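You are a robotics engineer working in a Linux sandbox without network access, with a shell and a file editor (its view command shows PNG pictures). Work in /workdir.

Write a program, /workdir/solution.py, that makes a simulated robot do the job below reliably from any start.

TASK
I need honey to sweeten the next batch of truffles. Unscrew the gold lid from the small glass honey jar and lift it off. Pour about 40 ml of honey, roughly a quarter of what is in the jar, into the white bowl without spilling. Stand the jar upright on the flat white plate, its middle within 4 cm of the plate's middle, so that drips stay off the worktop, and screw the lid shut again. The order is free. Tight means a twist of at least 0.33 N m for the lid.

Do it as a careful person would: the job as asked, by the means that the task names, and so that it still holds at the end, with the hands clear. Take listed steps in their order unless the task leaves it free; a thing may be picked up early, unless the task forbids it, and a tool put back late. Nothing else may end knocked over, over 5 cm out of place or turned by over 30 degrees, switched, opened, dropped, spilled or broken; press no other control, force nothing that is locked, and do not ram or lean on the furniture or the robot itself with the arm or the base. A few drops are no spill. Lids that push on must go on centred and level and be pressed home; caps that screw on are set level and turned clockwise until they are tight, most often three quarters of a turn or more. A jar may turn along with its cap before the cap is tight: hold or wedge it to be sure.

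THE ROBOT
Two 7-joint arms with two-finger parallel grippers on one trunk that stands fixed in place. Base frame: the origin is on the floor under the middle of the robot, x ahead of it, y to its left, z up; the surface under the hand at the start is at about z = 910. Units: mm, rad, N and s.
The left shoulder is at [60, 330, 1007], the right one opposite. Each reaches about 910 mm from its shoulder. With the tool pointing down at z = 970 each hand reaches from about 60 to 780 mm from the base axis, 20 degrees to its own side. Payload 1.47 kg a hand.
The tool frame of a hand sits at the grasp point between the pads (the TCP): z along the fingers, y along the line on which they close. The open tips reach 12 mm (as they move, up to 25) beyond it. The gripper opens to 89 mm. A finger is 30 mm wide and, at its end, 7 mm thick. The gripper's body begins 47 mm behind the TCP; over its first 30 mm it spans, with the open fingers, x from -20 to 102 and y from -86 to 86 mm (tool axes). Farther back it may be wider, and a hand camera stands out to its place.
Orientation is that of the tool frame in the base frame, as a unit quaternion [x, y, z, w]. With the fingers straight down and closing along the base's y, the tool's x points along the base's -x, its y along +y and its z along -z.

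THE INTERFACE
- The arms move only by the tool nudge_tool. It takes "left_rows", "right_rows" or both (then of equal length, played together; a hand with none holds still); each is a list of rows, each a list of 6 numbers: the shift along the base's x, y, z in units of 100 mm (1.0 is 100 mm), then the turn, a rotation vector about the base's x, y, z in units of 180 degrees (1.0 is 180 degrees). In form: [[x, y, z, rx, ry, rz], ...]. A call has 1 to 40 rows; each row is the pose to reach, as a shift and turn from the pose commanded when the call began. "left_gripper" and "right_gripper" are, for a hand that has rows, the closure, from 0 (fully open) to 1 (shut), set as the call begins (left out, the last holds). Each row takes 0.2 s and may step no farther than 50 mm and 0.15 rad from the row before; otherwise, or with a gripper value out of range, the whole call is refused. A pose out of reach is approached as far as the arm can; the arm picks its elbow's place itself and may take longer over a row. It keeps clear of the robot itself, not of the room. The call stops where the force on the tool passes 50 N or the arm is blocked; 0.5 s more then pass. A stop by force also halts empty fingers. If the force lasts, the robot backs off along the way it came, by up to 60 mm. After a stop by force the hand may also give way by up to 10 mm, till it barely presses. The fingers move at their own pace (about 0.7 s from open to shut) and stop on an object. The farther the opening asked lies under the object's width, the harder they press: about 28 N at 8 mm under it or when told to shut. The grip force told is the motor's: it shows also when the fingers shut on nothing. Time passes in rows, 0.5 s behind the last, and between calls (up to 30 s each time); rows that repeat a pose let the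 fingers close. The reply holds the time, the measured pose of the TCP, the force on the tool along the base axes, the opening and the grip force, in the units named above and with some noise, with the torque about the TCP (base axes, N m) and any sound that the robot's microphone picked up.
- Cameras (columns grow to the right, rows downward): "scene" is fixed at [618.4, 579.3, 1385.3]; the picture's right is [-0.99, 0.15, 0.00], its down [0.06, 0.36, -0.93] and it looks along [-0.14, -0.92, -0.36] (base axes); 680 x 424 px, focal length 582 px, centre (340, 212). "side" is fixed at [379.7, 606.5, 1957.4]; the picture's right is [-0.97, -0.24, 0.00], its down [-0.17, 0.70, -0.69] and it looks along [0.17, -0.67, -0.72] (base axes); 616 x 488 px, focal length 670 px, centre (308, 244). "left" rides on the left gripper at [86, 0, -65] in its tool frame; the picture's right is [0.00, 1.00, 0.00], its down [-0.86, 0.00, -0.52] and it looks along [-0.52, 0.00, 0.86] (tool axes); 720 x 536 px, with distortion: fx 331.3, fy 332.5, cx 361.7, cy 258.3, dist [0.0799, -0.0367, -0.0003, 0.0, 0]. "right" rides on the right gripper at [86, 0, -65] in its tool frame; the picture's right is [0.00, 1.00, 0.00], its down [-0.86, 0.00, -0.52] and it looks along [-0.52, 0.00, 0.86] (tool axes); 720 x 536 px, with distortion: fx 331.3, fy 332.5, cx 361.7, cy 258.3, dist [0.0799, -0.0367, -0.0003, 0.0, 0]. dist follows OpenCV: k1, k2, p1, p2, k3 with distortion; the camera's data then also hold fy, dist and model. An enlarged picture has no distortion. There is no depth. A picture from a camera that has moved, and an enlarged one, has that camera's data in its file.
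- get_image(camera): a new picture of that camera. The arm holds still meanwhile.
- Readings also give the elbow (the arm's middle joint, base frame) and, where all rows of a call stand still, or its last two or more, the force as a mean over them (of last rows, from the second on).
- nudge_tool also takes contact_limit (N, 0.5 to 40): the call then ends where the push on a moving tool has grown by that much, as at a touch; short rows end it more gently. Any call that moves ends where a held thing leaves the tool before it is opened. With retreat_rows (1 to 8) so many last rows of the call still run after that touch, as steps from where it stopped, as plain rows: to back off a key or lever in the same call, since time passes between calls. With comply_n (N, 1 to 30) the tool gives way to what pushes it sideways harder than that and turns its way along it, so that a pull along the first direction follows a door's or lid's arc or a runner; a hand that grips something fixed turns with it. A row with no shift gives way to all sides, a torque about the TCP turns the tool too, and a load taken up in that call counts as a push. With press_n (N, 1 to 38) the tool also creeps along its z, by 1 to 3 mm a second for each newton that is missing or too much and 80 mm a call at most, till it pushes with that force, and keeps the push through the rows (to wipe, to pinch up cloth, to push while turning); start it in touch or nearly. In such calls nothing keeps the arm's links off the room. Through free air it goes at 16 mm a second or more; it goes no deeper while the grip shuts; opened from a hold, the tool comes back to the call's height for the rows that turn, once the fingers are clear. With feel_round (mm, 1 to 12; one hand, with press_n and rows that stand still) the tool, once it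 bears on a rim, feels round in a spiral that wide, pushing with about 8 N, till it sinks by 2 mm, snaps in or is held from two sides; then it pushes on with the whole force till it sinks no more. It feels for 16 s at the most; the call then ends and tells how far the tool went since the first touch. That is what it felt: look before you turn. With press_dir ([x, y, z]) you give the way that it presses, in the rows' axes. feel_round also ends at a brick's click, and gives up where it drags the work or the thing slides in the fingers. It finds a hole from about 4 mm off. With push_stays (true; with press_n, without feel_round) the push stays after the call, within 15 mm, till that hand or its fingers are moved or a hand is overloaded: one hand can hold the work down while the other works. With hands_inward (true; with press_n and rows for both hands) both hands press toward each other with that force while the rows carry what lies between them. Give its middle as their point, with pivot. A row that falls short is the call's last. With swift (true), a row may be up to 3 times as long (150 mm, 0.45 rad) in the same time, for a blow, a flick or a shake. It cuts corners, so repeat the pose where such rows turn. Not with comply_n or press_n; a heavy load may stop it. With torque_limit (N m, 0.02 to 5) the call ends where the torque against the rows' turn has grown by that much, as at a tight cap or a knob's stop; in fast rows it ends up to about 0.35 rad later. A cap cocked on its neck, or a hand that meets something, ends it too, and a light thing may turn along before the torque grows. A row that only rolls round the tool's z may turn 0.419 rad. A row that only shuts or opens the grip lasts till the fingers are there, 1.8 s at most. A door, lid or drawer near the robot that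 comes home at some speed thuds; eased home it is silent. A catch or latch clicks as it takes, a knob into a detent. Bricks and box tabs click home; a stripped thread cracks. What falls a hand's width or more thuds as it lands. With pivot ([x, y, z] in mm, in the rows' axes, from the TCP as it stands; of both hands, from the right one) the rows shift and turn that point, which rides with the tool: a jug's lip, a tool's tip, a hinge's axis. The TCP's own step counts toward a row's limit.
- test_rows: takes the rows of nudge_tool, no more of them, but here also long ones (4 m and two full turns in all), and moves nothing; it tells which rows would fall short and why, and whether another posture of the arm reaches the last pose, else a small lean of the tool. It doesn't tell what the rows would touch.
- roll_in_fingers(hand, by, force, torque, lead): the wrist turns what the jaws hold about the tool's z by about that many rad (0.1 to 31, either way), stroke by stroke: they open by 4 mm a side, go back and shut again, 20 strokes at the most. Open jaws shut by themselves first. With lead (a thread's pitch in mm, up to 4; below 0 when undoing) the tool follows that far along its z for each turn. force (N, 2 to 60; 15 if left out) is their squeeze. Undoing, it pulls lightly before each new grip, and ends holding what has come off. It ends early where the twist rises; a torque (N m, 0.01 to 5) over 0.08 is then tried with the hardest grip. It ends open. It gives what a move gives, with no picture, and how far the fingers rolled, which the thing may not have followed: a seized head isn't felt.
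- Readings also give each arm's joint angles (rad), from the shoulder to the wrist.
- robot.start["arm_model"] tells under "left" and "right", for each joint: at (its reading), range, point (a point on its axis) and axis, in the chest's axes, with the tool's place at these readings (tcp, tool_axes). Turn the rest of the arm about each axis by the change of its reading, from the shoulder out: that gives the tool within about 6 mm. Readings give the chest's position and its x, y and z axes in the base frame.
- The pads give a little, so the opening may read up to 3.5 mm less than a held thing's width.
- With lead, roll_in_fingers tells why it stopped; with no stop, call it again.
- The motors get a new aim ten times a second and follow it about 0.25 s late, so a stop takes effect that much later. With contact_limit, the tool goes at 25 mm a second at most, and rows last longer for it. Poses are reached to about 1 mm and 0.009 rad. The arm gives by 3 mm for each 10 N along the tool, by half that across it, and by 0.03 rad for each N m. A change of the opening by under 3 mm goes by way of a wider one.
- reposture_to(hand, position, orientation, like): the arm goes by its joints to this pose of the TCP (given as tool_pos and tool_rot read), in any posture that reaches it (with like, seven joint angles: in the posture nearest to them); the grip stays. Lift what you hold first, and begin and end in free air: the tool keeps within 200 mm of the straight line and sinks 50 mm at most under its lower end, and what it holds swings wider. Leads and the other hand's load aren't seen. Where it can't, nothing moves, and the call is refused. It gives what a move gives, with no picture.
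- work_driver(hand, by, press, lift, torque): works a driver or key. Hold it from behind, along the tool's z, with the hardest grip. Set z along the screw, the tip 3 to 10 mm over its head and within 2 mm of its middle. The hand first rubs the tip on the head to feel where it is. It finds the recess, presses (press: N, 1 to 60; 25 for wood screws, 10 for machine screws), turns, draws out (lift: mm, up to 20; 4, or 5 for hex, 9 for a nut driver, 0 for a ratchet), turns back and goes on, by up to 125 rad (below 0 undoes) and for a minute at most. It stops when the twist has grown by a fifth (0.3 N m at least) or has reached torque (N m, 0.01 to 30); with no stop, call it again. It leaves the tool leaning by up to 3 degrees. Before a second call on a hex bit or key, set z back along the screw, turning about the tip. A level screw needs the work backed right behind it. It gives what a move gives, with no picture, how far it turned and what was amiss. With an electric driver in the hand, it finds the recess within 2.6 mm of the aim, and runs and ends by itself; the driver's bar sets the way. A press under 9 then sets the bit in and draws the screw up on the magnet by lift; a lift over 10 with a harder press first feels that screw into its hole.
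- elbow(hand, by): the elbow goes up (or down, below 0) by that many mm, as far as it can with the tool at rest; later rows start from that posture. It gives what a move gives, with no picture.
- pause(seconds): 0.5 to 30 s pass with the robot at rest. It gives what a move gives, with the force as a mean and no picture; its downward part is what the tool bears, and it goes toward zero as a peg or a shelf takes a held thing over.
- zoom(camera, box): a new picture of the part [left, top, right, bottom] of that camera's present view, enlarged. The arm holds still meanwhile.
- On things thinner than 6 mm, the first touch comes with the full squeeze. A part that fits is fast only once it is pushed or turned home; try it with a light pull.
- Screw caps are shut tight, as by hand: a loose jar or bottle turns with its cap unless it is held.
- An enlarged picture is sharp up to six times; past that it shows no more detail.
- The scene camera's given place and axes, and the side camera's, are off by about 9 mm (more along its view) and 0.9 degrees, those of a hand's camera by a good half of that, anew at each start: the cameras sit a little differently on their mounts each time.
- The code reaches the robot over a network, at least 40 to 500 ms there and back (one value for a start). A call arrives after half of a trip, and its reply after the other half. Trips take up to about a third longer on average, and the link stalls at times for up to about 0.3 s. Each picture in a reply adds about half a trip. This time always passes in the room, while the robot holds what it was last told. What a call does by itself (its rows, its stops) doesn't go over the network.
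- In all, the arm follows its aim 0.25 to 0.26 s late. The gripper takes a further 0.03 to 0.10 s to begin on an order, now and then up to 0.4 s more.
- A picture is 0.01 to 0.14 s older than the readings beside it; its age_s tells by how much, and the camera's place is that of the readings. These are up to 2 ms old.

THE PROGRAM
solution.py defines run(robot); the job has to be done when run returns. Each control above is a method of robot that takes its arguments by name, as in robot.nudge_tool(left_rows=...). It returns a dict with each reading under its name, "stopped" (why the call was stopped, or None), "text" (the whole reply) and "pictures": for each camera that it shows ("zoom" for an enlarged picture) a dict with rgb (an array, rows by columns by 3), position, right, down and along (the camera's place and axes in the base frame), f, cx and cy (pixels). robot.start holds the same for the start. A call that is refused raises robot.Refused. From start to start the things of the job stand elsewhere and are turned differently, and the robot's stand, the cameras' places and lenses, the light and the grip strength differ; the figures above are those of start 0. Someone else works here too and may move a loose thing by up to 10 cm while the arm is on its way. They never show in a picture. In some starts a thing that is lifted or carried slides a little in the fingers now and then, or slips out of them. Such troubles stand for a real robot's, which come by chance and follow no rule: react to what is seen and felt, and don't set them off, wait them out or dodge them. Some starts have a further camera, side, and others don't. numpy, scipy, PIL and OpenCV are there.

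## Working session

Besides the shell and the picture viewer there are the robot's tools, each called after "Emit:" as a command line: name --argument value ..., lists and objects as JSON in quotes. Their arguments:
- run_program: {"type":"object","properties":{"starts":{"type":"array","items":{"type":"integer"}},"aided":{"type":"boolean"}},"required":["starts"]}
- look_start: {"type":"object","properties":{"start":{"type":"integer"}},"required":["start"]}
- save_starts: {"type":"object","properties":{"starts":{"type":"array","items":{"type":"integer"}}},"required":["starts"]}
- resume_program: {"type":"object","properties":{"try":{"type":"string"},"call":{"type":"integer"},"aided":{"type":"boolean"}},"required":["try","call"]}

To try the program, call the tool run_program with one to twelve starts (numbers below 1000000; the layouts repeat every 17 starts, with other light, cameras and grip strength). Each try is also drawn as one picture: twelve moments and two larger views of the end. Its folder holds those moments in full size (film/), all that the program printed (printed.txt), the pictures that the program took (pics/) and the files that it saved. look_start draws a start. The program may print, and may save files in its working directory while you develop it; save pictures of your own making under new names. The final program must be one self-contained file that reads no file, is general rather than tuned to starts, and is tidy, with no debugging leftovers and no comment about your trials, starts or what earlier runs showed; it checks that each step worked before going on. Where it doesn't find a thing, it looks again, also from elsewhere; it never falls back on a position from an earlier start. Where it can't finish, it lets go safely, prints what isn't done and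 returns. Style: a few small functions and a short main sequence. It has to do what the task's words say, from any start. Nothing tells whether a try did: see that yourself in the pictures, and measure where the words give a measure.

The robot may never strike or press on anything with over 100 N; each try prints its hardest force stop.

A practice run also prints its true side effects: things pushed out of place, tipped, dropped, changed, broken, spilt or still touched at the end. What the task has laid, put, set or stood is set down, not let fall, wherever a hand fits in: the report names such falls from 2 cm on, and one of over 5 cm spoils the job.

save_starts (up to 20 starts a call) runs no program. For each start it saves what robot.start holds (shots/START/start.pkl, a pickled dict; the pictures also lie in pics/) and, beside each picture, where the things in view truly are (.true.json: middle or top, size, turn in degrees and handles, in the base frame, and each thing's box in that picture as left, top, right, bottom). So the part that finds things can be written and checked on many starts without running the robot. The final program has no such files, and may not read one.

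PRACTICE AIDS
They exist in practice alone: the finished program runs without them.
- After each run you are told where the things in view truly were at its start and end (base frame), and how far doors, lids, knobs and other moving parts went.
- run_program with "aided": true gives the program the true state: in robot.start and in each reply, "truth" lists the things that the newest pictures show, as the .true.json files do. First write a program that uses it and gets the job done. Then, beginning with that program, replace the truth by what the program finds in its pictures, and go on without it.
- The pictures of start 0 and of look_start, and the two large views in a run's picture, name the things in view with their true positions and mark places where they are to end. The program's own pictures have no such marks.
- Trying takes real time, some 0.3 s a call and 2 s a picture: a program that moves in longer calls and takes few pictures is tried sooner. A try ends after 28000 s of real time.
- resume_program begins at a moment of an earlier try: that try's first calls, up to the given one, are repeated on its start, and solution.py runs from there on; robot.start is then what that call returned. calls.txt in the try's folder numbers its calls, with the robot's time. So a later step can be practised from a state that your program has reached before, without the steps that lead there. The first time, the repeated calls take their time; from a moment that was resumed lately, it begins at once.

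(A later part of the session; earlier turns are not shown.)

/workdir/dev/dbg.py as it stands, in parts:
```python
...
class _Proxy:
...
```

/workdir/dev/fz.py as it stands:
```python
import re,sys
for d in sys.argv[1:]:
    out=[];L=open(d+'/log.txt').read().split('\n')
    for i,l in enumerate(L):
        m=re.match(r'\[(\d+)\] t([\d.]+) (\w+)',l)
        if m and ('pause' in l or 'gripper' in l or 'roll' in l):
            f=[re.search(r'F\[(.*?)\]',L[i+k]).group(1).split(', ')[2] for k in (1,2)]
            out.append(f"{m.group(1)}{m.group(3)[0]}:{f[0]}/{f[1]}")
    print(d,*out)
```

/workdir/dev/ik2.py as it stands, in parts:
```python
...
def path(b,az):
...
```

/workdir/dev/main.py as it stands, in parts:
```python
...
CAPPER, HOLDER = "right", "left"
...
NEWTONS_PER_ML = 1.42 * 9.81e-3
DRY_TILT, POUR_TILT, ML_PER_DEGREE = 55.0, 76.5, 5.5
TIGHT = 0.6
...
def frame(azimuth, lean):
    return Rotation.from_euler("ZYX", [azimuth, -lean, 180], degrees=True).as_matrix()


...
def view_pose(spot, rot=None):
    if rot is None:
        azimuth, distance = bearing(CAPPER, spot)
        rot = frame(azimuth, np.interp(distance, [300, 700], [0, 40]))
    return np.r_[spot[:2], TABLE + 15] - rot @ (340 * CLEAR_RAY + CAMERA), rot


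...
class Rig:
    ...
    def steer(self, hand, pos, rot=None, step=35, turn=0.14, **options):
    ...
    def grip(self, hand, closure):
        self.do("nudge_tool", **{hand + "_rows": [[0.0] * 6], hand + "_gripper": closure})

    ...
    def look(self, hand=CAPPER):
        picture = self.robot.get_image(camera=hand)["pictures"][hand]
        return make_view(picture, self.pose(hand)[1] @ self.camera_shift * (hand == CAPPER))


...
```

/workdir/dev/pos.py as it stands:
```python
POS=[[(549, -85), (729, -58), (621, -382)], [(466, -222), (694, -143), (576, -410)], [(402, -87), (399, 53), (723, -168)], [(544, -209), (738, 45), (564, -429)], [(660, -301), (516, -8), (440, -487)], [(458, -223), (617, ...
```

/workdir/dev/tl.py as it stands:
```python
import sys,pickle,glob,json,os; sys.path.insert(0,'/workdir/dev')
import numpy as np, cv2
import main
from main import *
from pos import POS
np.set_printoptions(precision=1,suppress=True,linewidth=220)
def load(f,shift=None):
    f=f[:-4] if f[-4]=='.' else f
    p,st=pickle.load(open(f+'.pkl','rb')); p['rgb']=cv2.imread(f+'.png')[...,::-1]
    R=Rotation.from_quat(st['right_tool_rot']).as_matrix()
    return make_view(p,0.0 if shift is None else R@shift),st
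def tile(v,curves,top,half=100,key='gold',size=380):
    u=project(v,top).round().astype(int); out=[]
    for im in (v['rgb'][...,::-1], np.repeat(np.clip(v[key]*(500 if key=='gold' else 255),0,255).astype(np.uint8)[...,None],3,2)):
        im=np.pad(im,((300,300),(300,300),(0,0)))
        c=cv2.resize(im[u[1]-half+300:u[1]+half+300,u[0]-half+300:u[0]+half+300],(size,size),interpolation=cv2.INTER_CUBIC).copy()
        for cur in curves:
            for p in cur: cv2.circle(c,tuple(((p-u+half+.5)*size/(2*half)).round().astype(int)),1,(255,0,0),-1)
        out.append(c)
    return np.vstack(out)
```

View /workdir/runs/018_start27/film.png

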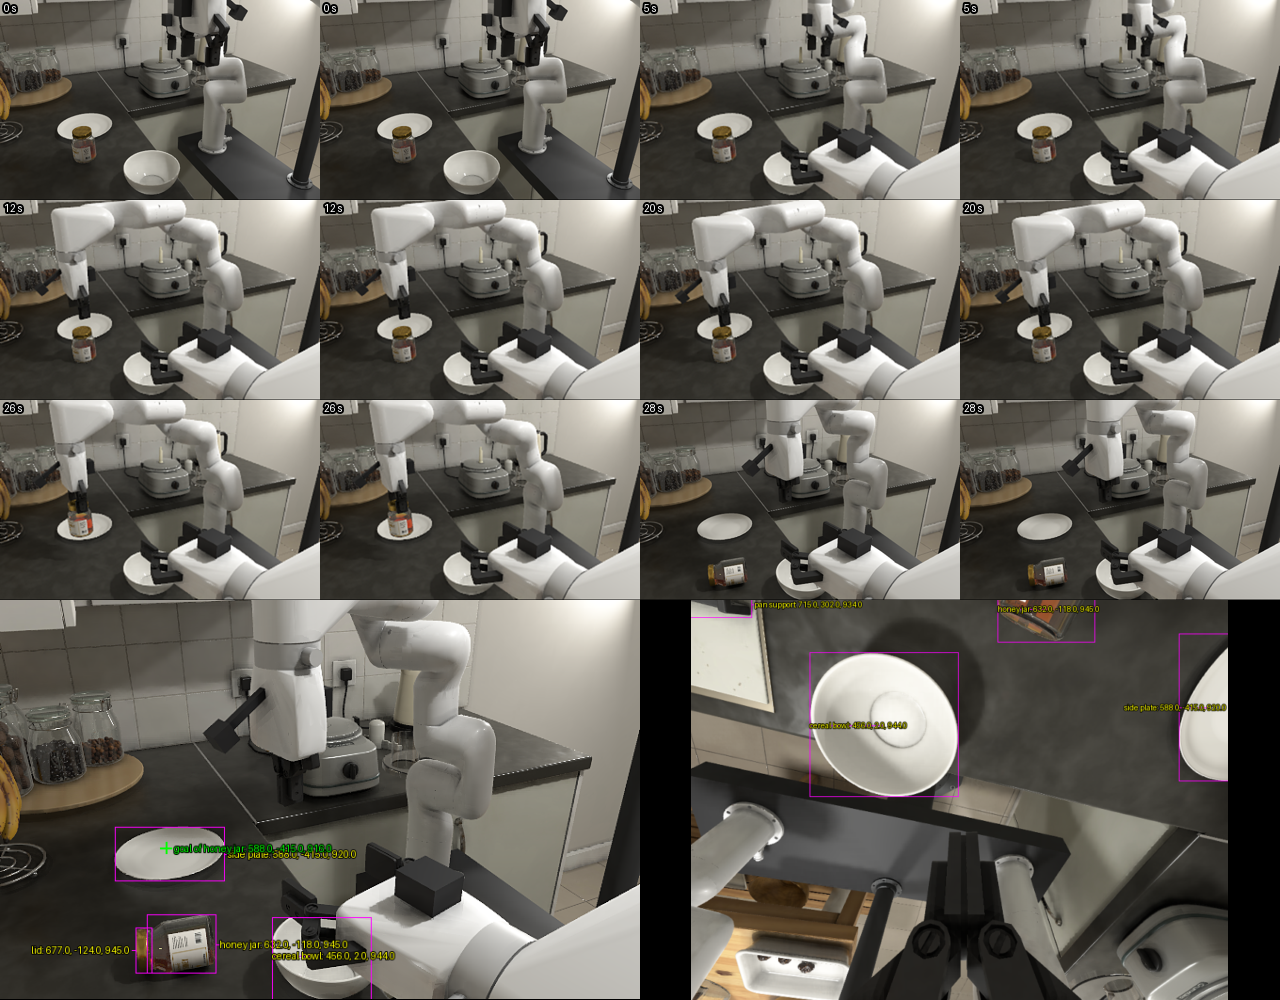

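```bash
cd /workdir; for s in 24 25 26; do python3 dev/fz.py runs/018_start$s | tr ' ' '\n' | grep 'p:' | cut -d/ -f1 | tr '\n' ' '; echo; grep -E '# (tilt|puddle|pull|lid in)' runs/018_start$s/log.txt | sed 's/   # //; s/puddle \[.*\]/r/; s/\(tilt ....\).*/\1/' | tr '\n' '|'; echo; done
cat > dev/r1.py <<'EOF'

def run(robot):
    rig = Rig.__new__(Rig); rig.robot = _Proxy(robot); rig.robot._last = robot.start; rig.state = robot.start; rig.camera_shift = np.zeros(3)
    rig.grip(CAPPER, 0)
    for spot in [(560, -250), (630, -120), (560, -20)]:
        rig.steer(CAPPER, *view_pose(spot)); rig.look()
    for az in (0, 80, -80):
        rig.steer(CAPPER, np.array([640., -120, 1060]), frame(az, 0 if az else 10), turn=.14); rig.look()
EOF
cat dev/main.py dev/dbg.py dev/r1.py > solution.py
```

```text
37p:-3.95 40p:-3.87 43p:-3.95 46p:-3.9 49p:-3.8 52p:-3.49 55p:-3.41 58p:-3.28 60p:-3.3 
lid in holder [-57.7  -2.    0.5]|r 36.0 0.0|tilt 66.0|r 36.0 0.0|tilt 68.0|r 18.46 0.93|tilt 70.0|r 29.57 0.89|tilt 71.8|r 35.01 0.96|tilt 74.2|r 39.21 1.0|tilt 75.3|r 39.24 1.0|tilt 76.4|r 39.26 1.0|lid in holder [-57.5  -1.9  -1.8]|pull [0.3 0.2 1.6]|lid in holder [-57.9  -1.5  -2.7]|
40p:-4.02 43p:-3.99 46p:-3.98 49p:-3.89 52p:-3.67 55p:-3.56 58p:-3.59 61p:-3.34 63p:-3.29 
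lid in holder [-58.1   0.    0.4]|r 36.0 0.0|tilt 65.7|r 36.0 0.0|tilt 68.2|r 20.42 1.0|tilt 70.0|r 31.15 1.0|tilt 72.0|r 34.66 0.97|tilt 74.0|r 37.39 0.9|tilt 75.0|r 37.41 0.92|tilt 76.5|r 37.52 1.0|lid in holder [-56.7  -0.2  -0.1]|pull [0.1 0.4 1.2]|lid in holder [-56.4  -0.5   0.3]|
38p:-3.94 41p:-3.86 44p:-3.89 47p:-3.79 50p:-3.7 53p:-3.65 56p:-3.43 59p:-3.39 61p:-3.29 
lid in holder [-57.6  -0.   -0.8]|r 36.0 0.0|tilt 66.1|r 36.0 0.0|tilt 68.1|r 21.82 0.97|tilt 69.6|r 31.77 0.83|tilt 72.2|r 35.59 0.99|tilt 73.8|r 37.83 1.0|tilt 75.2|r 37.85 1.0|tilt 76.4|r 37.85 1.0|lid in holder [-55.9   0.1  -1. ]|pull [0.1 0.  1.5]|lid in holder [-56.1   0.1  -1. ]|
```

Emit:
resume_program --try "018_start27" --call 16 --aided true

```text
start 27: the program ran to its end; ended at 46 s after 13 calls; force stops 0; side effects: honey jar tipped; picture: runs/019_start27/film.png
truly, at the start (base frame, mm): honey jar middle [622.0, -242.0, 958.0], turned 108.0 degrees; cereal bowl middle [480.0, -29.0, 944.0], turned -163.0 degrees; side plate top [588.0, -415.0, 916.0], turned -86.0 degrees; food processor dial middle [148.0, -529.0, 981.0], turned to 0.0 degrees (shut 0.0, open 60.0); lid middle [622.0, -242.0, 1002.0], turned 108.0 degrees
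truly, at the end (base frame, mm): honey jar middle [632.0, -118.0, 945.0], turned 82.0 degrees; cereal bowl middle [456.0, 2.0, 944.0], turned -166.0 degrees; side plate top [588.0, -415.0, 916.0], turned -86.0 degrees; lid middle [677.0, -124.0, 945.0], turned 82.0 degrees; small burner cap middle [615.0, 294.0, 938.0], turned -90.0 degrees; spark button middle [485.0, 299.0, 920.0], slid to -0.0 (shut 0.0, open 3.0); front right hob knob middle [487.0, 363.0, 927.0], turned to 0.0 degrees (shut 0.0, open 160.0); side plate middle [588.0, -415.0, 920.0], turned -86.0 degrees; pan support middle [715.0, 302.0, 934.0], turned -90.0 degrees; back right hob knob middle [487.0, 419.0, 927.0], turned to 0.0 degrees (shut 0.0, open 160.0); large burner cap middle [815.0, 294.0, 938.0], turned -90.0 degrees; orange middle [780.0, 418.0, 1007.0], turned 30.0 degrees; back left hob knob middle [487.0, 475.0, 927.0], turned to 0.0 degrees (shut 0.0, open 160.0); orange middle [738.0, 477.0, 1004.0], turned -44.0 degrees
truly, parts that move: food processor dial turns from 0 (shut) to 60 (open) degrees: 0 at the start, 0 to 0 on the way, 0 at the end; spark button slides from 0 (shut) to 3 (open) mm: -0 at the start, -0 to -0 on the way, -0 at the end; front right hob knob turns from 0 (shut) to 160 (open) degrees: 0 at the start, 0 to 0 on the way, 0 at the end; back right hob knob turns from 0 (shut) to 160 (open) degrees: 0 at the start, 0 to 0 on the way, 0 at the end; back left hob knob turns from 0 (shut) to 160 (open) degrees: 0 at the start, 0 to 0 on the way, 0 at the end
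```

```bash
cd /workdir; python3 - <<'EOF'
import sys; sys.path.insert(0,'/workdir/dev')
from tl import *
T=[]
for f in sorted(glob.glob('runs/019_start27/v*.pkl')):
    v,st=load(f); T.append(tile(v,[],np.array([640,-119,945.]),half=130,size=260))
cv2.imwrite('pics/m.png',np.hstack(T))
EOF
```

```text
(no output)
```

View /workdir/pics/m.png

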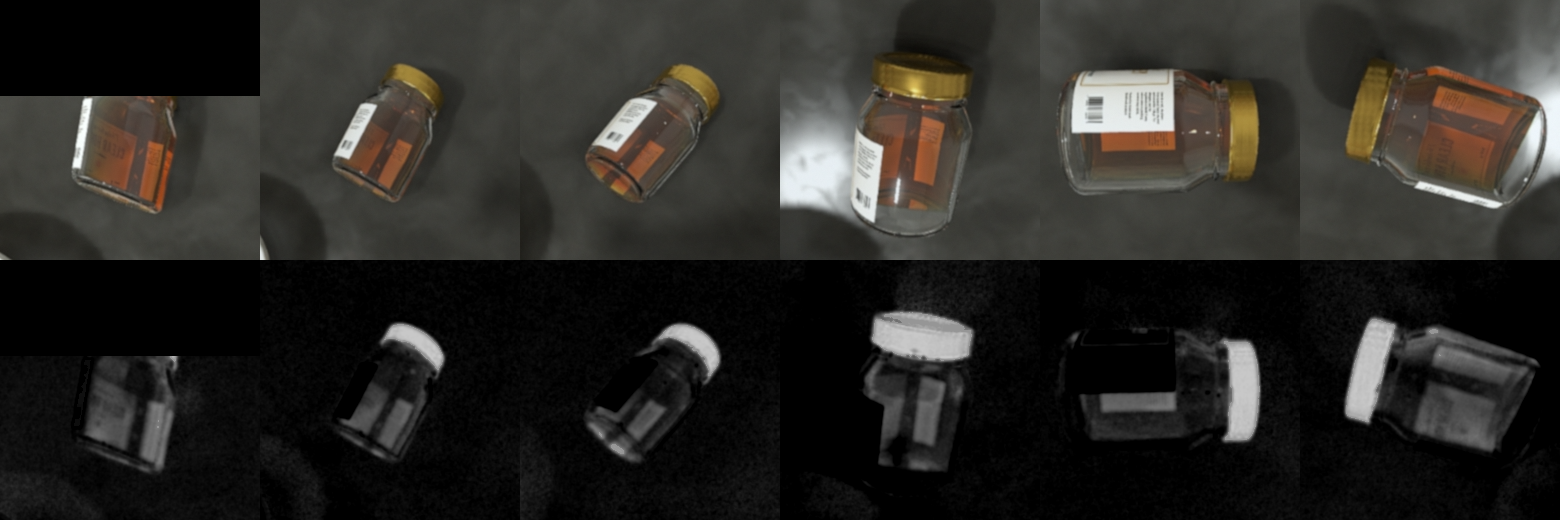

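```bash
cd /workdir; sed -i 's/55.0, 76.5, 5.5/55.0, 75.2, 6.5/' dev/main.py; cat dev/main.py dev/dbg.py > solution.py; grep -n 'POUR_TILT, ML' solution.py
```

```text
27:DRY_TILT, POUR_TILT, ML_PER_DEGREE = 55.0, 75.2, 6.5
```

Emit:
run_program --starts '[28,29,30,31,32,33,34,35,36,37,38,39]' --aided true

```text
start 28: the program ran to its end; ended at 277 s after 107 calls; force stops 0; side effects: none; picture: runs/020_start28/film.png
truly, at the start (base frame, mm): honey jar middle [730.0, -232.0, 958.0], turned 160.0 degrees; cereal bowl middle [594.0, -33.0, 944.0], turned 16.0 degrees; side plate top [540.0, -483.0, 916.0], turned -90.0 degrees; food processor dial middle [148.0, -529.0, 981.0], turned to 0.0 degrees (shut 0.0, open 60.0); spark button middle [485.0, 299.0, 920.0], slid to -0.0 (shut 0.0, open 3.0); small burner cap middle [615.0, 294.0, 938.0], turned -90.0 degrees; lid middle [730.0, -232.0, 1002.0], turned 160.0 degrees
truly, at the end (base frame, mm): honey jar middle [543.0, -481.0, 964.0], turned 116.0 degrees; cereal bowl middle [594.0, -33.0, 944.0], turned 16.0 degrees; side plate top [540.0, -483.0, 916.0], turned -90.0 degrees; lid middle [543.0, -481.0, 1009.0], turned -165.0 degrees; side plate middle [540.0, -483.0, 920.0], turned -90.0 degrees; small burner cap middle [615.0, 294.0, 938.0], turned -90.0 degrees; pan support middle [715.0, 302.0, 934.0], turned -90.0 degrees; bunch of spotted bananas middle [873.0, -489.0, 1072.0], turned -108.0 degrees; wire banana stand middle [884.0, -503.0, 1070.0], turned -108.0 degrees; food processor dial middle [148.0, -529.0, 981.0], turned to 0.0 degrees (shut 0.0, open 60.0); large burner cap middle [815.0, 294.0, 938.0], turned -90.0 degrees; orange middle [780.0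, 419.0, 1007.0], turned 30.0 degrees; orange middle [738.0, 477.0, 1004.0], turned -44.0 degrees; hazelnut jar clip middle [636.0, -905.0, 1103.0], turned to 0.0 degrees (shut 0.0, open 100.0); drive spindle middle [148.0, -694.0, 1077.0], turned to -0.0 degrees (shut 0.0, open 360.0); food processor base middle [148.0, -666.0, 982.0], turned 180.0 degrees
truly, parts that move: food processor dial turns from 0 (shut) to 60 (open) degrees: 0 at the start, 0 to 0 on the way, 0 at the end; spark button slides from 0 (shut) to 3 (open) mm: -0 at the start, -0 to -0 on the way, -0 at the end; front right hob knob turns from 0 (shut) to 160 (open) degrees: 0 at the start, 0 to 0 on the way, 0 at the end; back right hob knob turns from 0 (shut) to 160 (open) degrees: 0 at the start, 0 to 0 on the way, 0 at the end; oven timer dial turns from 0 (shut) to 270 (open) degrees: 0 at the start, 0 to 0 on the way, 0 at the end; hazelnut jar clip turns from 0 (shut) to 100 (open) degrees: 0 at the start, 0 to 0 on the way, 0 at the end; drive spindle turns from 0 (shut) to 360 (open) degrees: -0 at the start, -0 to -0 on the way, -0 at the end; raisin jar lid turns from 0 (shut) to 150 (open) degrees: -0 at the start, -0 to -0 on the way, -0 at the end
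full 282.1 limit 75.2 poured 35.9 r 35.7
slid [ 0.4 -0.2  1.2] touched [-0.4 -1.3  6.4] felt [ 0.4 -0.7 -3.8]
rolled 4.433 True rolled 0.122 True [ 541.6 -482.   930.6] [ 536.6 -479.2 1000.2]

start 29: the program ran to its end; ended at 288 s after 100 calls; force stops 0; side effects: none; picture: runs/020_start29/film.png
truly, at the start (base frame, mm): honey jar middle [447.0, -173.0, 958.0], turned 10.0 degrees; cereal bowl middle [754.0, -77.0, 944.0], turned -14.0 degrees; side plate top [469.0, -379.0, 916.0], turned -81.0 degrees; lid middle [447.0, -173.0, 1002.0], turned 10.0 degrees; side plate middle [469.0, -379.0, 920.0], turned -81.0 degrees; spark button middle [435.0, 299.0, 920.0], slid to -0.0 (shut 0.0, open 3.0); food processor dial middle [98.0, -529.0, 981.0], turned to 0.0 degrees (shut 0.0, open 60.0)
truly, at the end (base frame, mm): honey jar middle [470.0, -378.0, 964.0], turned -23.0 degrees; cereal bowl middle [754.0, -77.0, 944.0], turned -14.0 degrees; side plate top [469.0, -379.0, 916.0], turned -81.0 degrees; lid middle [470.0, -378.0, 1009.0], turned 56.0 degrees; side plate middle [469.0, -379.0, 920.0], turned -81.0 degrees; small burner cap middle [565.0, 294.0, 938.0], turned -90.0 degrees; pan support middle [665.0, 302.0, 934.0], turned -90.0 degrees; large burner cap middle [765.0, 294.0, 938.0], turned -90.0 degrees; bunch of spotted bananas middle [823.0, -489.0, 1072.0], turned -108.0 degrees; orange middle [730.0, 418.0, 1007.0], turned 30.0 degrees; orange middle [688.0, 477.0, 1004.0], turned -44.0 degrees; wire banana stand middle [834.0, -503.0, 1070.0], turned -108.0 degrees; green apple middle [741.0, 496.0, 1050.0], turned -65.0 degrees; butternut squash middle [837.0, 449.0, 1067.0], turned -26.0 degrees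; orange middle [797.0, 443.0, 996.0], turned 51.0 degrees
truly, parts that move: spark button slides from 0 (shut) to 3 (open) mm: -0 at the start, -0 to -0 on the way, -0 at the end; food processor dial turns from 0 (shut) to 60 (open) degrees: 0 at the start, 0 to 0 on the way, 0 at the end; front right hob knob turns from 0 (shut) to 160 (open) degrees: 0 at the start, 0 to 0 on the way, 0 at the end; back right hob knob turns from 0 (shut) to 160 (open) degrees: 0 at the start, 0 to 0 on the way, 0 at the end; back left hob knob turns from 0 (shut) to 160 (open) degrees: 0 at the start, 0 to 0 on the way, 0 at the end
full 285.7 limit 75.2 poured 43.8 r 0.0
slid [ 0.7 -0.6  0.1] touched [-0.4  0.7  2.1] felt [ 1.6 -0.9 -5.2]
rolled 4.433 True rolled 0.017 True [ 468.6 -377.6  930.7] [ 467.9 -377.2 1012.6]

start 30: the program ran to its end; ended at 239 s after 98 calls; force stops 0; side effects: none; picture: runs/020_start30/film.png
truly, at the start (base frame, mm): honey jar middle [647.0, -144.0, 958.0], turned 28.0 degrees; cereal bowl middle [486.0, 33.0, 944.0], turned 118.0 degrees; side plate top [536.0, -353.0, 916.0], turned -119.0 degrees; spark button middle [435.0, 299.0, 920.0], slid to -0.0 (shut 0.0, open 3.0); small burner cap middle [565.0, 294.0, 938.0], turned -90.0 degrees; side plate middle [536.0, -353.0, 920.0], turned -119.0 degrees; lid middle [647.0, -144.0, 1002.0], turned 28.0 degrees; front right hob knob middle [437.0, 363.0, 927.0], turned to 0.0 degrees (shut 0.0, open 160.0); back right hob knob middle [437.0, 419.0, 927.0], turned to 0.0 degrees (shut 0.0, open 160.0); food processor dial middle [98.0, -529.0, 981.0], turned to 0.0 degrees (shut 0.0, open 60.0)
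truly, at the end (base frame, mm): honey jar middle [540.0, -352.0, 964.0], turned 3.0 degrees; cereal bowl middle [486.0, 33.0, 944.0], turned 118.0 degrees; side plate top [536.0, -353.0, 916.0], turned -119.0 degrees; lid middle [540.0, -352.0, 1009.0], turned 75.0 degrees; side plate middle [536.0, -353.0, 920.0], turned -119.0 degrees; small burner cap middle [565.0, 294.0, 938.0], turned -90.0 degrees; spark button middle [435.0, 299.0, 920.0], slid to -0.0 (shut 0.0, open 3.0); pan support middle [665.0, 302.0, 934.0], turned -90.0 degrees; bunch of spotted bananas middle [823.0, -489.0, 1072.0], turned -108.0 degrees; front right hob knob middle [437.0, 363.0, 927.0], turned to 0.0 degrees (shut 0.0, open 160.0); wire banana stand middle [834.0, -503.0, 1070.0], turned -108.0 degrees; large burner cap middle [765.0, 294.0, 938.0], turned -90.0 degrees; orange middle [730.0, 419.0, 1007.0], turned 30.0 degrees; wire masher middle [875.0, -378.0, 1328.0], turned -90.0 degrees; butternut squash middle [837.0, 449.0, 1067.0], turned -26.0 degrees
truly, parts that move: spark button slides from 0 (shut) to 3 (open) mm: -0 at the start, -0 to -0 on the way, -0 at the end; front right hob knob turns from 0 (shut) to 160 (open) degrees: 0 at the start, 0 to 0 on the way, 0 at the end; back right hob knob turns from 0 (shut) to 160 (open) degrees: 0 at the start, 0 to 0 on the way, 0 at the end; food processor dial turns from 0 (shut) to 60 (open) degrees: 0 at the start, 0 to 0 on the way, 0 at the end; back left hob knob turns from 0 (shut) to 160 (open) degrees: 0 at the start, 0 to 0 on the way, 0 at the end
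full 287.1 limit 75.2 poured 43.8 r 35.5
slid [ 0.3 -0.2  0.4] touched [-0.5 -0.2  2.5] felt [ 1.2 -0.5 -5. ]
rolled 4.433 True rolled 0.017 True [ 537.2 -351.2  930.5] [ 539.9 -351.1 1013.6]

start 31: the program ran to its end; ended at 308 s after 113 calls; force stops 0; side effects: none; picture: runs/020_start31/film.png
truly, at the start (base frame, mm): honey jar middle [443.0, -270.0, 958.0], turned 35.0 degrees; cereal bowl middle [578.0, -52.0, 944.0], turned -15.0 degrees; side plate top [540.0, -458.0, 916.0], turned -90.0 degrees; lid middle [443.0, -270.0, 1002.0], turned 35.0 degrees; food processor dial middle [148.0, -529.0, 981.0], turned to 0.0 degrees (shut 0.0, open 60.0); drive spindle middle [148.0, -694.0, 1077.0], turned to -0.0 degrees (shut 0.0, open 360.0); side plate middle [540.0, -458.0, 920.0], turned -90.0 degrees; food processor base middle [148.0, -666.0, 982.0], turned 180.0 degrees
truly, at the end (base frame, mm): honey jar middle [532.0, -475.0, 964.0], turned -1.0 degrees; cereal bowl middle [578.0, -52.0, 944.0], turned -15.0 degrees; side plate top [540.0, -458.0, 916.0], turned -90.0 degrees; lid middle [532.0, -475.0, 1009.0], turned 143.0 degrees; side plate middle [540.0, -458.0, 920.0], turned -90.0 degrees; small burner cap middle [615.0, 294.0, 938.0], turned -90.0 degrees; spark button middle [485.0, 299.0, 920.0], slid to -0.0 (shut 0.0, open 3.0); front right hob knob middle [487.0, 363.0, 927.0], turned to 0.0 degrees (shut 0.0, open 160.0); pan support middle [715.0, 302.0, 934.0], turned -90.0 degrees; bunch of spotted bananas middle [873.0, -489.0, 1072.0], turned -108.0 degrees; back right hob knob middle [487.0, 419.0, 927.0], turned to 0.0 degrees (shut 0.0, open 160.0); wire banana stand middle [884.0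, -503.0, 1070.0], turned -108.0 degrees; large burner cap middle [815.0, 294.0, 938.0], turned -90.0 degrees; food processor dial middle [148.0, -529.0, 981.0], turned to 0.0 degrees (shut 0.0, open 60.0); back left hob knob middle [487.0, 475.0, 927.0], turned to 0.0 degrees (shut 0.0, open 160.0); orange middle [780.0, 419.0, 1007.0], turned 30.0 degrees
truly, parts that move: food processor dial turns from 0 (shut) to 60 (open) degrees: 0 at the start, 0 to 0 on the way, 0 at the end; drive spindle turns from 0 (shut) to 360 (open) degrees: -0 at the start, -0 to -0 on the way, -0 at the end; spark button slides from 0 (shut) to 3 (open) mm: -0 at the start, -0 to -0 on the way, -0 at the end; front right hob knob turns from 0 (shut) to 160 (open) degrees: 0 at the start, 0 to 0 on the way, 0 at the end; back right hob knob turns from 0 (shut) to 160 (open) degrees: 0 at the start, 0 to 0 on the way, 0 at the end; back left hob knob turns from 0 (shut) to 160 (open) degrees: 0 at the start, 0 to 0 on the way, 0 at the end; oven timer dial turns from 0 (shut) to 270 (open) degrees: 0 at the start, 0 to 0 on the way, 0 at the end
full 284.3 limit 75.2 poured 40.2 r 34.9
slid [0. 0. 0.] touched [ -0.6   0.3 -15.6] felt [ -0.1   0.  -15.6]
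rolled 9.774 True rolled 0.017 True [ 540.3 -455.4  932.3] [ 530.8 -474.  1013.8]

start 32: the program ran to its end; ended at 265 s after 104 calls; force stops 0; side effects: none; picture: runs/020_start32/film.png
truly, at the start (base frame, mm): honey jar middle [725.0, -85.0, 958.0], turned 54.0 degrees; cereal bowl middle [477.0, -50.0, 944.0], turned 132.0 degrees; side plate top [583.0, -388.0, 916.0], turned 11.0 degrees; spark button middle [485.0, 299.0, 920.0], slid to -0.0 (shut 0.0, open 3.0)
truly, at the end (base frame, mm): honey jar middle [586.0, -391.0, 964.0], turned 18.0 degrees; cereal bowl middle [477.0, -50.0, 944.0], turned 132.0 degrees; side plate top [583.0, -388.0, 916.0], turned 11.0 degrees; lid middle [586.0, -391.0, 1009.0], turned 97.0 degrees; side plate middle [583.0, -388.0, 920.0], turned 11.0 degrees; small burner cap middle [615.0, 294.0, 938.0], turned -90.0 degrees; spark button middle [485.0, 299.0, 920.0], slid to -0.0 (shut 0.0, open 3.0); front right hob knob middle [487.0, 363.0, 927.0], turned to 0.0 degrees (shut 0.0, open 160.0); bunch of spotted bananas middle [873.0, -489.0, 1072.0], turned -108.0 degrees; pan support middle [715.0, 302.0, 934.0], turned -90.0 degrees; wire banana stand middle [884.0, -503.0, 1070.0], turned -108.0 degrees; large burner cap middle [815.0, 294.0, 938.0], turned -90.0 degrees; orange middle [780.0, 418.0, 1007.0], turned 30.0 degrees; wire masher middle [925.0, -378.0, 1328.0], turned -90.0 degrees
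truly, parts that move: spark button slides from 0 (shut) to 3 (open) mm: -0 at the start, -0 to -0 on the way, -0 at the end; front right hob knob turns from 0 (shut) to 160 (open) degrees: 0 at the start, 0 to 0 on the way, 0 at the end; back right hob knob turns from 0 (shut) to 160 (open) degrees: 0 at the start, 0 to 0 on the way, 0 at the end; back left hob knob turns from 0 (shut) to 160 (open) degrees: 0 at the start, 0 to 0 on the way, 0 at the end; food processor dial turns from 0 (shut) to 60 (open) degrees: 0 at the start, 0 to 0 on the way, 0 at the end; oven timer dial turns from 0 (shut) to 270 (open) degrees: 0 at the start, 0 to 0 on the way, 0 at the end
full 282.8 limit 75.2 poured 43.1 r 37.9
slid [0.4 0.4 0.2] touched [ 0.3  0.6 -5. ] felt [ 0.   0.8 -5.6]
rolled 4.573 True rolled 0.017 True [ 584.3 -388.2  929.9] [ 583.3 -389.8 1007.3]

start 33: the program ran to its end; ended at 258 s after 98 calls; force stops 0; side effects: none; picture: runs/020_start33/film.png
truly, at the start (base frame, mm): honey jar middle [690.0, -237.0, 958.0], turned -60.0 degrees; cereal bowl middle [682.0, -45.0, 944.0], turned 160.0 degrees; side plate top [445.0, -353.0, 916.0], turned 81.0 degrees; lid middle [690.0, -237.0, 1002.0], turned -60.0 degrees; side plate middle [445.0, -353.0, 920.0], turned 81.0 degrees; small burner cap middle [565.0, 294.0, 938.0], turned -90.0 degrees; spark button middle [435.0, 299.0, 920.0], slid to -0.0 (shut 0.0, open 3.0)
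truly, at the end (base frame, mm): honey jar middle [445.0, -354.0, 964.0], turned -79.0 degrees; cereal bowl middle [682.0, -45.0, 944.0], turned 160.0 degrees; side plate top [445.0, -353.0, 916.0], turned 81.0 degrees; lid middle [445.0, -354.0, 1009.0], turned 0.0 degrees; side plate middle [445.0, -353.0, 920.0], turned 81.0 degrees; small burner cap middle [565.0, 294.0, 938.0], turned -90.0 degrees; spark button middle [435.0, 299.0, 920.0], slid to -0.0 (shut 0.0, open 3.0); pan support middle [665.0, 302.0, 934.0], turned -90.0 degrees; front right hob knob middle [437.0, 363.0, 927.0], turned to 0.0 degrees (shut 0.0, open 160.0); large burner cap middle [765.0, 294.0, 938.0], turned -90.0 degrees; back right hob knob middle [437.0, 419.0, 927.0], turned to 0.0 degrees (shut 0.0, open 160.0); orange middle [730.0, 418.0, 1007.0], turned 30.0 degrees; food processor dial middle [98.0, -529.0, 981.0], turned to 0.0 degrees (shut 0.0, open 60.0); orange middle [688.0, 477.0, 1004.0], turned -44.0 degrees; bunch of spotted bananas middle [823.0, -489.0, 1072.0], turned -108.0 degrees; back left hob knob middle [437.0, 475.0, 927.0], turned to 0.0 degrees (shut 0.0, open 160.0)
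truly, parts that move: spark button slides from 0 (shut) to 3 (open) mm: -0 at the start, -0 to -0 on the way, -0 at the end; front right hob knob turns from 0 (shut) to 160 (open) degrees: 0 at the start, 0 to 0 on the way, 0 at the end; back right hob knob turns from 0 (shut) to 160 (open) degrees: 0 at the start, 0 to 0 on the way, 0 at the end; back left hob knob turns from 0 (shut) to 160 (open) degrees: 0 at the start, 0 to 0 on the way, 0 at the end; front left hob knob turns from 0 (shut) to 160 (open) degrees: 0 at the start, 0 to 0 on the way, 0 at the end; food processor dial turns from 0 (shut) to 60 (open) degrees: 0 at the start, 0 to 0 on the way, 0 at the end
full 285.7 limit 75.2 poured 45.2 r 38.9
slid [0.5 0.3 0.4] touched [-0.2 -0.3  2.4] felt [ 1.  -0.6 -5.1]
rolled 4.433 True rolled 0.017 True [ 445.4 -353.   930. ] [ 443.9 -354.1 1011.8]

start 34: the program ran to its end; ended at 303 s after 100 calls; force stops 0; side effects: none; picture: runs/020_start34/film.png
truly, at the start (base frame, mm): honey jar middle [549.0, -85.0, 958.0], turned 98.0 degrees; cereal bowl middle [729.0, -58.0, 944.0], turned -101.0 degrees; side plate top [621.0, -382.0, 916.0], turned 32.0 degrees; lid middle [549.0, -85.0, 1002.0], turned 98.0 degrees; food processor dial middle [148.0, -529.0, 981.0], turned to 0.0 degrees (shut 0.0, open 60.0)
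truly, at the end (base frame, mm): honey jar middle [624.0, -388.0, 964.0], turned 69.0 degrees; cereal bowl middle [729.0, -58.0, 944.0], turned -101.0 degrees; side plate top [621.0, -382.0, 916.0], turned 32.0 degrees; lid middle [624.0, -388.0, 1009.0], turned -145.0 degrees; side plate middle [621.0, -382.0, 920.0], turned 32.0 degrees; small burner cap middle [615.0, 294.0, 938.0], turned -90.0 degrees; bunch of spotted bananas middle [873.0, -489.0, 1072.0], turned -108.0 degrees; wire banana stand middle [884.0, -503.0, 1070.0], turned -108.0 degrees; pan support middle [715.0, 302.0, 934.0], turned -90.0 degrees; large burner cap middle [815.0, 294.0, 938.0], turned -90.0 degrees; wire masher middle [925.0, -378.0, 1328.0], turned -90.0 degrees; orange middle [780.0, 418.0, 1007.0], turned 30.0 degrees; orange middle [738.0, 477.0, 1004.0], turned -44.0 degrees
truly, parts that move: food processor dial turns from 0 (shut) to 60 (open) degrees: 0 at the start, 0 to 0 on the way, 0 at the end; spark button slides from 0 (shut) to 3 (open) mm: -0 at the start, -0 to -0 on the way, -0 at the end; front right hob knob turns from 0 (shut) to 160 (open) degrees: 0 at the start, 0 to 0 on the way, 0 at the end; back right hob knob turns from 0 (shut) to 160 (open) degrees: 0 at the start, 0 to 0 on the way, 0 at the end; back left hob knob turns from 0 (shut) to 160 (open) degrees: 0 at the start, 0 to 0 on the way, 0 at the end; oven timer dial turns from 0 (shut) to 270 (open) degrees: 0 at the start, 0 to 0 on the way, 0 at the end
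full 284.3 limit 75.2 poured 35.2 r 37.7
slid [0.1 0.5 0.9] touched [-0.8 -0.4 -1.5] felt [ -2.3   4.4 -14.2]
rolled 9.756 True rolled 0.017 True [ 623.2 -383.3  930. ] [ 623.5 -388.7 1008.5]

start 35: the program ran to its end; ended at 258 s after 98 calls; force stops 0; side effects: none; picture: runs/020_start35/film.png
truly, at the start (base frame, mm): honey jar middle [466.0, -222.0, 958.0], turned 89.0 degrees; cereal bowl middle [694.0, -143.0, 944.0], turned -170.0 degrees; side plate top [576.0, -410.0, 916.0], turned -165.0 degrees; lid middle [466.0, -222.0, 1002.0], turned 89.0 degrees; food processor dial middle [148.0, -529.0, 981.0], turned to 0.0 degrees (shut 0.0, open 60.0); drive spindle middle [148.0, -694.0, 1077.0], turned to -0.0 degrees (shut 0.0, open 360.0); side plate middle [576.0, -410.0, 920.0], turned -165.0 degrees; food processor base middle [148.0, -666.0, 982.0], turned 180.0 degrees
truly, at the end (base frame, mm): honey jar middle [578.0, -409.0, 964.0], turned 65.0 degrees; cereal bowl middle [694.0, -143.0, 944.0], turned -170.0 degrees; side plate top [576.0, -410.0, 916.0], turned -165.0 degrees; lid middle [578.0, -409.0, 1009.0], turned 144.0 degrees; side plate middle [576.0, -410.0, 920.0], turned -165.0 degrees; small burner cap middle [615.0, 294.0, 938.0], turned -90.0 degrees; spark button middle [485.0, 299.0, 920.0], slid to -0.0 (shut 0.0, open 3.0); bunch of spotted bananas middle [873.0, -489.0, 1072.0], turned -108.0 degrees; front right hob knob middle [487.0, 363.0, 927.0], turned to 0.0 degrees (shut 0.0, open 160.0); pan support middle [715.0, 302.0, 934.0], turned -90.0 degrees; wire banana stand middle [884.0, -503.0, 1070.0], turned -108.0 degrees; back right hob knob middle [487.0, 419.0, 927.0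], turned to 0.0 degrees (shut 0.0, open 160.0); large burner cap middle [815.0, 294.0, 938.0], turned -90.0 degrees; orange middle [780.0, 418.0, 1007.0], turned 30.0 degrees; back left hob knob middle [487.0, 475.0, 927.0], turned to 0.0 degrees (shut 0.0, open 160.0); orange middle [738.0, 477.0, 1004.0], turned -44.0 degrees
truly, parts that move: food processor dial turns from 0 (shut) to 60 (open) degrees: 0 at the start, 0 to 0 on the way, 0 at the end; drive spindle turns from 0 (shut) to 360 (open) degrees: -0 at the start, -0 to -0 on the way, -0 at the end; spark button slides from 0 (shut) to 3 (open) mm: -0 at the start, -0 to -0 on the way, -0 at the end; front right hob knob turns from 0 (shut) to 160 (open) degrees: 0 at the start, 0 to 0 on the way, 0 at the end; back right hob knob turns from 0 (shut) to 160 (open) degrees: 0 at the start, 0 to 0 on the way, 0 at the end; back left hob knob turns from 0 (shut) to 160 (open) degrees: 0 at the start, 0 to 0 on the way, 0 at the end; oven timer dial turns from 0 (shut) to 270 (open) degrees: 0 at the start, 0 to 0 on the way, 0 at the end; front left hob knob turns from 0 (shut) to 160 (open) degrees: 0 at the start, 0 to 0 on the way, 0 at the end
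full 287.1 limit 75.2 poured 40.9 r 35.9
slid [-0.5 -0.5 -0.2] touched [-0.7 -1.3 -5.2] felt [-0.3 -2.  -5. ]
rolled 4.433 True rolled 0.017 True [ 577.4 -410.2  930.2] [ 574.9 -408.5 1008.6]

start 36: the program ran to its end; ended at 301 s after 97 calls; force stops 0; side effects: honey jar is still touched; picture: runs/020_start36/film.png
truly, at the start (base frame, mm): honey jar middle [402.0, -87.0, 958.0], turned -39.0 degrees; cereal bowl middle [399.0, 53.0, 944.0], turned 91.0 degrees; side plate top [723.0, -168.0, 916.0], turned -70.0 degrees; lid middle [402.0, -87.0, 1002.0], turned -39.0 degrees; spark button middle [435.0, 299.0, 920.0], slid to -0.0 (shut 0.0, open 3.0)
truly, at the end (base frame, mm): honey jar middle [471.0, -69.0, 1117.0], turned -59.0 degrees; cereal bowl middle [399.0, 53.0, 944.0], turned 91.0 degrees; side plate top [723.0, -168.0, 916.0], turned -70.0 degrees; lid middle [453.0, -175.0, 917.0], turned 180.0 degrees; side plate middle [723.0, -168.0, 920.0], turned -70.0 degrees; small burner cap middle [565.0, 294.0, 938.0], turned -90.0 degrees; spark button middle [435.0, 299.0, 920.0], slid to -0.0 (shut 0.0, open 3.0)
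truly, parts that move: spark button slides from 0 (shut) to 3 (open) mm: -0 at the start, -0 to -0 on the way, -0 at the end; front right hob knob turns from 0 (shut) to 160 (open) degrees: 0 at the start, 0 to 0 on the way, 0 at the end; back right hob knob turns from 0 (shut) to 160 (open) degrees: 0 at the start, 0 to 0 on the way, 0 at the end; back left hob knob turns from 0 (shut) to 160 (open) degrees: 0 at the start, 0 to 0 on the way, 0 at the end; oven timer dial turns from 0 (shut) to 270 (open) degrees: 0 at the start, 0 to 0 on the way, 0 at the end
full 285.0 limit 75.2 poured 37.3 r 37.7
slid [0. 0. 0.] touched [  0.3  -0.2 -11.6] felt [  0.4   0.2 -12.3]
rolled 1.955 True rolled 0.035 True rolled 0.017 True rolled 0.017 True rolled 0.035 True Not done: screw the lid shut: the lid did not get tight

start 37: the program ran to its end; ended at 246 s after 97 calls; force stops 0; side effects: none; picture: runs/020_start37/film.png
truly, at the start (base frame, mm): honey jar middle [544.0, -209.0, 958.0], turned 44.0 degrees; cereal bowl middle [738.0, 45.0, 944.0], turned -6.0 degrees; side plate top [564.0, -429.0, 916.0], turned 6.0 degrees; lid middle [544.0, -209.0, 1002.0], turned 44.0 degrees; small burner cap middle [615.0, 294.0, 938.0], turned -90.0 degrees; spark button middle [485.0, 299.0, 920.0], slid to -0.0 (shut 0.0, open 3.0); pan support middle [715.0, 302.0, 934.0], turned -90.0 degrees; front right hob knob middle [487.0, 363.0, 927.0], turned to 0.0 degrees (shut 0.0, open 160.0); back right hob knob middle [487.0, 419.0, 927.0], turned to 0.0 degrees (shut 0.0, open 160.0); food processor dial middle [148.0, -529.0, 981.0], turned to 0.0 degrees (shut 0.0, open 60.0); large burner cap middle [815.0, 294.0, 938.0], turned -90.0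 degrees
truly, at the end (base frame, mm): honey jar middle [565.0, -430.0, 964.0], turned 0.0 degrees; cereal bowl middle [738.0, 45.0, 944.0], turned -6.0 degrees; side plate top [564.0, -429.0, 916.0], turned 6.0 degrees; lid middle [565.0, -430.0, 1009.0], turned 78.0 degrees; side plate middle [564.0, -429.0, 920.0], turned 6.0 degrees; small burner cap middle [615.0, 294.0, 938.0], turned -90.0 degrees; spark button middle [485.0, 299.0, 920.0], slid to -0.0 (shut 0.0, open 3.0); front right hob knob middle [487.0, 363.0, 927.0], turned to 0.0 degrees (shut 0.0, open 160.0); bunch of spotted bananas middle [873.0, -489.0, 1072.0], turned -108.0 degrees; pan support middle [715.0, 302.0, 934.0], turned -90.0 degrees; wire banana stand middle [884.0, -503.0, 1070.0], turned -108.0 degrees; large burner cap middle [815.0, 294.0, 938.0], turned -90.0 degrees; orange middle [780.0, 418.0, 1007.0], turned 30.0 degrees; orange middle [738.0, 477.0, 1004.0], turned -44.0 degrees; food processor dial middle [148.0, -529.0, 981.0], turned to 0.0 degrees (shut 0.0, open 60.0); wire masher middle [925.0, -378.0, 1328.0], turned -90.0 degrees
truly, parts that move: spark button slides from 0 (shut) to 3 (open) mm: -0 at the start, -0 to -0 on the way, -0 at the end; front right hob knob turns from 0 (shut) to 160 (open) degrees: 0 at the start, 0 to 0 on the way, 0 at the end; back right hob knob turns from 0 (shut) to 160 (open) degrees: 0 at the start, 0 to 0 on the way, 0 at the end; food processor dial turns from 0 (shut) to 60 (open) degrees: 0 at the start, 0 to 0 on the way, 0 at the end; oven timer dial turns from 0 (shut) to 270 (open) degrees: 0 at the start, 0 to 0 on the way, 0 at the end
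full 284.3 limit 75.2 poured 41.6 r 38.1
slid [-0.8 -0.   0.6] touched [-0.2 -0.3  2.1] felt [-0.7 -0.8 -5.1]
rolled 4.451 True rolled 0.017 True [ 564.4 -428.3  930.8] [ 563.1 -428.4 1012.2]

start 38: the program ran to its end; ended at 268 s after 106 calls; force stops 0; side effects: none; picture: runs/020_start38/film.png
truly, at the start (base frame, mm): honey jar middle [660.0, -301.0, 958.0], turned -33.0 degrees; cereal bowl middle [516.0, -8.0, 944.0], turned 164.0 degrees; side plate top [440.0, -487.0, 916.0], turned -90.0 degrees; side plate middle [440.0, -487.0, 920.0], turned -90.0 degrees; drive spindle middle [48.0, -694.0, 1077.0], turned to -0.0 degrees (shut 0.0, open 360.0); lid middle [660.0, -301.0, 1002.0], turned -33.0 degrees; bunch of spotted bananas middle [773.0, -489.0, 1072.0], turned -108.0 degrees; hazelnut jar clip middle [536.0, -905.0, 1103.0], turned to 0.0 degrees (shut 0.0, open 100.0); food processor dial middle [48.0, -529.0, 981.0], turned to 0.0 degrees (shut 0.0, open 60.0); spark button middle [385.0, 299.0, 920.0], slid to -0.0 (shut 0.0, open 3.0); food processor base middle [48.0, -666.0, 982.0], turned 180.0 degrees; raisin jar lid middle [664.0, -872.0, 1102.0], turned to -0.0 degrees (shut 0.0, open 150.0)
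truly, at the end (base frame, mm): honey jar middle [438.0, -485.0, 964.0], turned -68.0 degrees; cereal bowl middle [516.0, -8.0, 944.0], turned 164.0 degrees; side plate top [440.0, -487.0, 916.0], turned -90.0 degrees; lid middle [438.0, -485.0, 1009.0], turned 12.0 degrees; side plate middle [440.0, -487.0, 920.0], turned -90.0 degrees; pan support middle [615.0, 302.0, 934.0], turned -90.0 degrees; bunch of spotted bananas middle [773.0, -489.0, 1072.0], turned -108.0 degrees; wire banana stand middle [784.0, -503.0, 1070.0], turned -108.0 degrees; food processor dial middle [48.0, -529.0, 981.0], turned to 0.0 degrees (shut 0.0, open 60.0); hazelnut jar clip middle [536.0, -905.0, 1103.0], turned to 0.0 degrees (shut 0.0, open 100.0); drive spindle middle [48.0, -694.0, 1077.0], turned to -0.0 degrees (shut 0.0, open 360.0); food processor base middle [48.0, -666.0, 982.0], turned 180.0 degrees; raisin jar lid middle [664.0, -872.0, 1102.0], turned to -0.0 degrees (shut 0.0, open 150.0)
truly, parts that move: drive spindle turns from 0 (shut) to 360 (open) degrees: -0 at the start, -0 to -0 on the way, -0 at the end; hazelnut jar clip turns from 0 (shut) to 100 (open) degrees: 0 at the start, 0 to 0 on the way, 0 at the end; food processor dial turns from 0 (shut) to 60 (open) degrees: 0 at the start, 0 to 0 on the way, 0 at the end; spark button slides from 0 (shut) to 3 (open) mm: -0 at the start, -0 to -0 on the way, -0 at the end; raisin jar lid turns from 0 (shut) to 150 (open) degrees: -0 at the start, -0 to -0 on the way, -0 at the end; front right hob knob turns from 0 (shut) to 160 (open) degrees: 0 at the start, 0 to 0 on the way, 0 at the end
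full 281.4 limit 75.2 poured 35.2 r 39.1
slid [-0.1  0.1 -0. ] touched [ 0.6 -0.9 -4.9] felt [ 0.4 -2.1 -5. ]
rolled 4.573 True rolled 0.017 True [ 439.4 -486.5  930.7] [ 438.6 -483.5 1013.9]

start 39: the program ran to its end; ended at 306 s after 121 calls; force stops 0; side effects: none; picture: runs/020_start39/film.png
truly, at the start (base frame, mm): honey jar middle [458.0, -223.0, 958.0], turned 81.0 degrees; cereal bowl middle [617.0, -114.0, 944.0], turned 112.0 degrees; side plate top [540.0, -480.0, 916.0], turned -90.0 degrees; lid middle [458.0, -223.0, 1002.0], turned 81.0 degrees; food processor dial middle [148.0, -529.0, 981.0], turned to 0.0 degrees (shut 0.0, open 60.0); spark button middle [485.0, 299.0, 920.0], slid to -0.0 (shut 0.0, open 3.0); small burner cap middle [615.0, 294.0, 938.0], turned -90.0 degrees
truly, at the end (base frame, mm): honey jar middle [542.0, -481.0, 964.0], turned 55.0 degrees; cereal bowl middle [617.0, -114.0, 944.0], turned 112.0 degrees; side plate top [540.0, -480.0, 916.0], turned -90.0 degrees; lid middle [542.0, -481.0, 1009.0], turned 138.0 degrees; side plate middle [540.0, -480.0, 920.0], turned -90.0 degrees; pan support middle [715.0, 302.0, 934.0], turned -90.0 degrees; bunch of spotted bananas middle [873.0, -489.0, 1072.0], turned -108.0 degrees; wire banana stand middle [884.0, -503.0, 1070.0], turned -108.0 degrees; large burner cap middle [815.0, 294.0, 938.0], turned -90.0 degrees; food processor dial middle [148.0, -529.0, 981.0], turned to 0.0 degrees (shut 0.0, open 60.0); orange middle [780.0, 418.0, 1007.0], turned 30.0 degrees; hazelnut jar clip middle [636.0, -906.0, 1103.0], turned to 0.0 degrees (shut 0.0, open 100.0); drive spindle middle [148.0, -694.0, 1077.0], turned to -0.0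 degrees (shut 0.0, open 360.0); food processor base middle [148.0, -666.0, 982.0], turned 180.0 degrees
truly, parts that move: food processor dial turns from 0 (shut) to 60 (open) degrees: 0 at the start, 0 to 0 on the way, 0 at the end; spark button slides from 0 (shut) to 3 (open) mm: -0 at the start, -0 to -0 on the way, -0 at the end; front right hob knob turns from 0 (shut) to 160 (open) degrees: 0 at the start, 0 to 0 on the way, 0 at the end; back right hob knob turns from 0 (shut) to 160 (open) degrees: 0 at the start, 0 to 0 on the way, 0 at the end; oven timer dial turns from 0 (shut) to 270 (open) degrees: 0 at the start, 0 to 0 on the way, 0 at the end; hazelnut jar clip turns from 0 (shut) to 100 (open) degrees: 0 at the start, 0 to 0 on the way, 0 at the end; drive spindle turns from 0 (shut) to 360 (open) degrees: -0 at the start, -0 to -0 on the way, -0 at the end
full 280.7 limit 75.2 poured 32.3 r 38.7
full 280.7 limit 76.4 poured 47.4 r 38.7
slid [-0.2  0.5 -0. ] touched [ 0.4 -0.8 -3.6] felt [  0.1   0.7 -11.2]
rolled 4.433 True rolled 0.017 True [ 541.9 -480.5  930.5] [ 542.  -480.5 1012.8]
```

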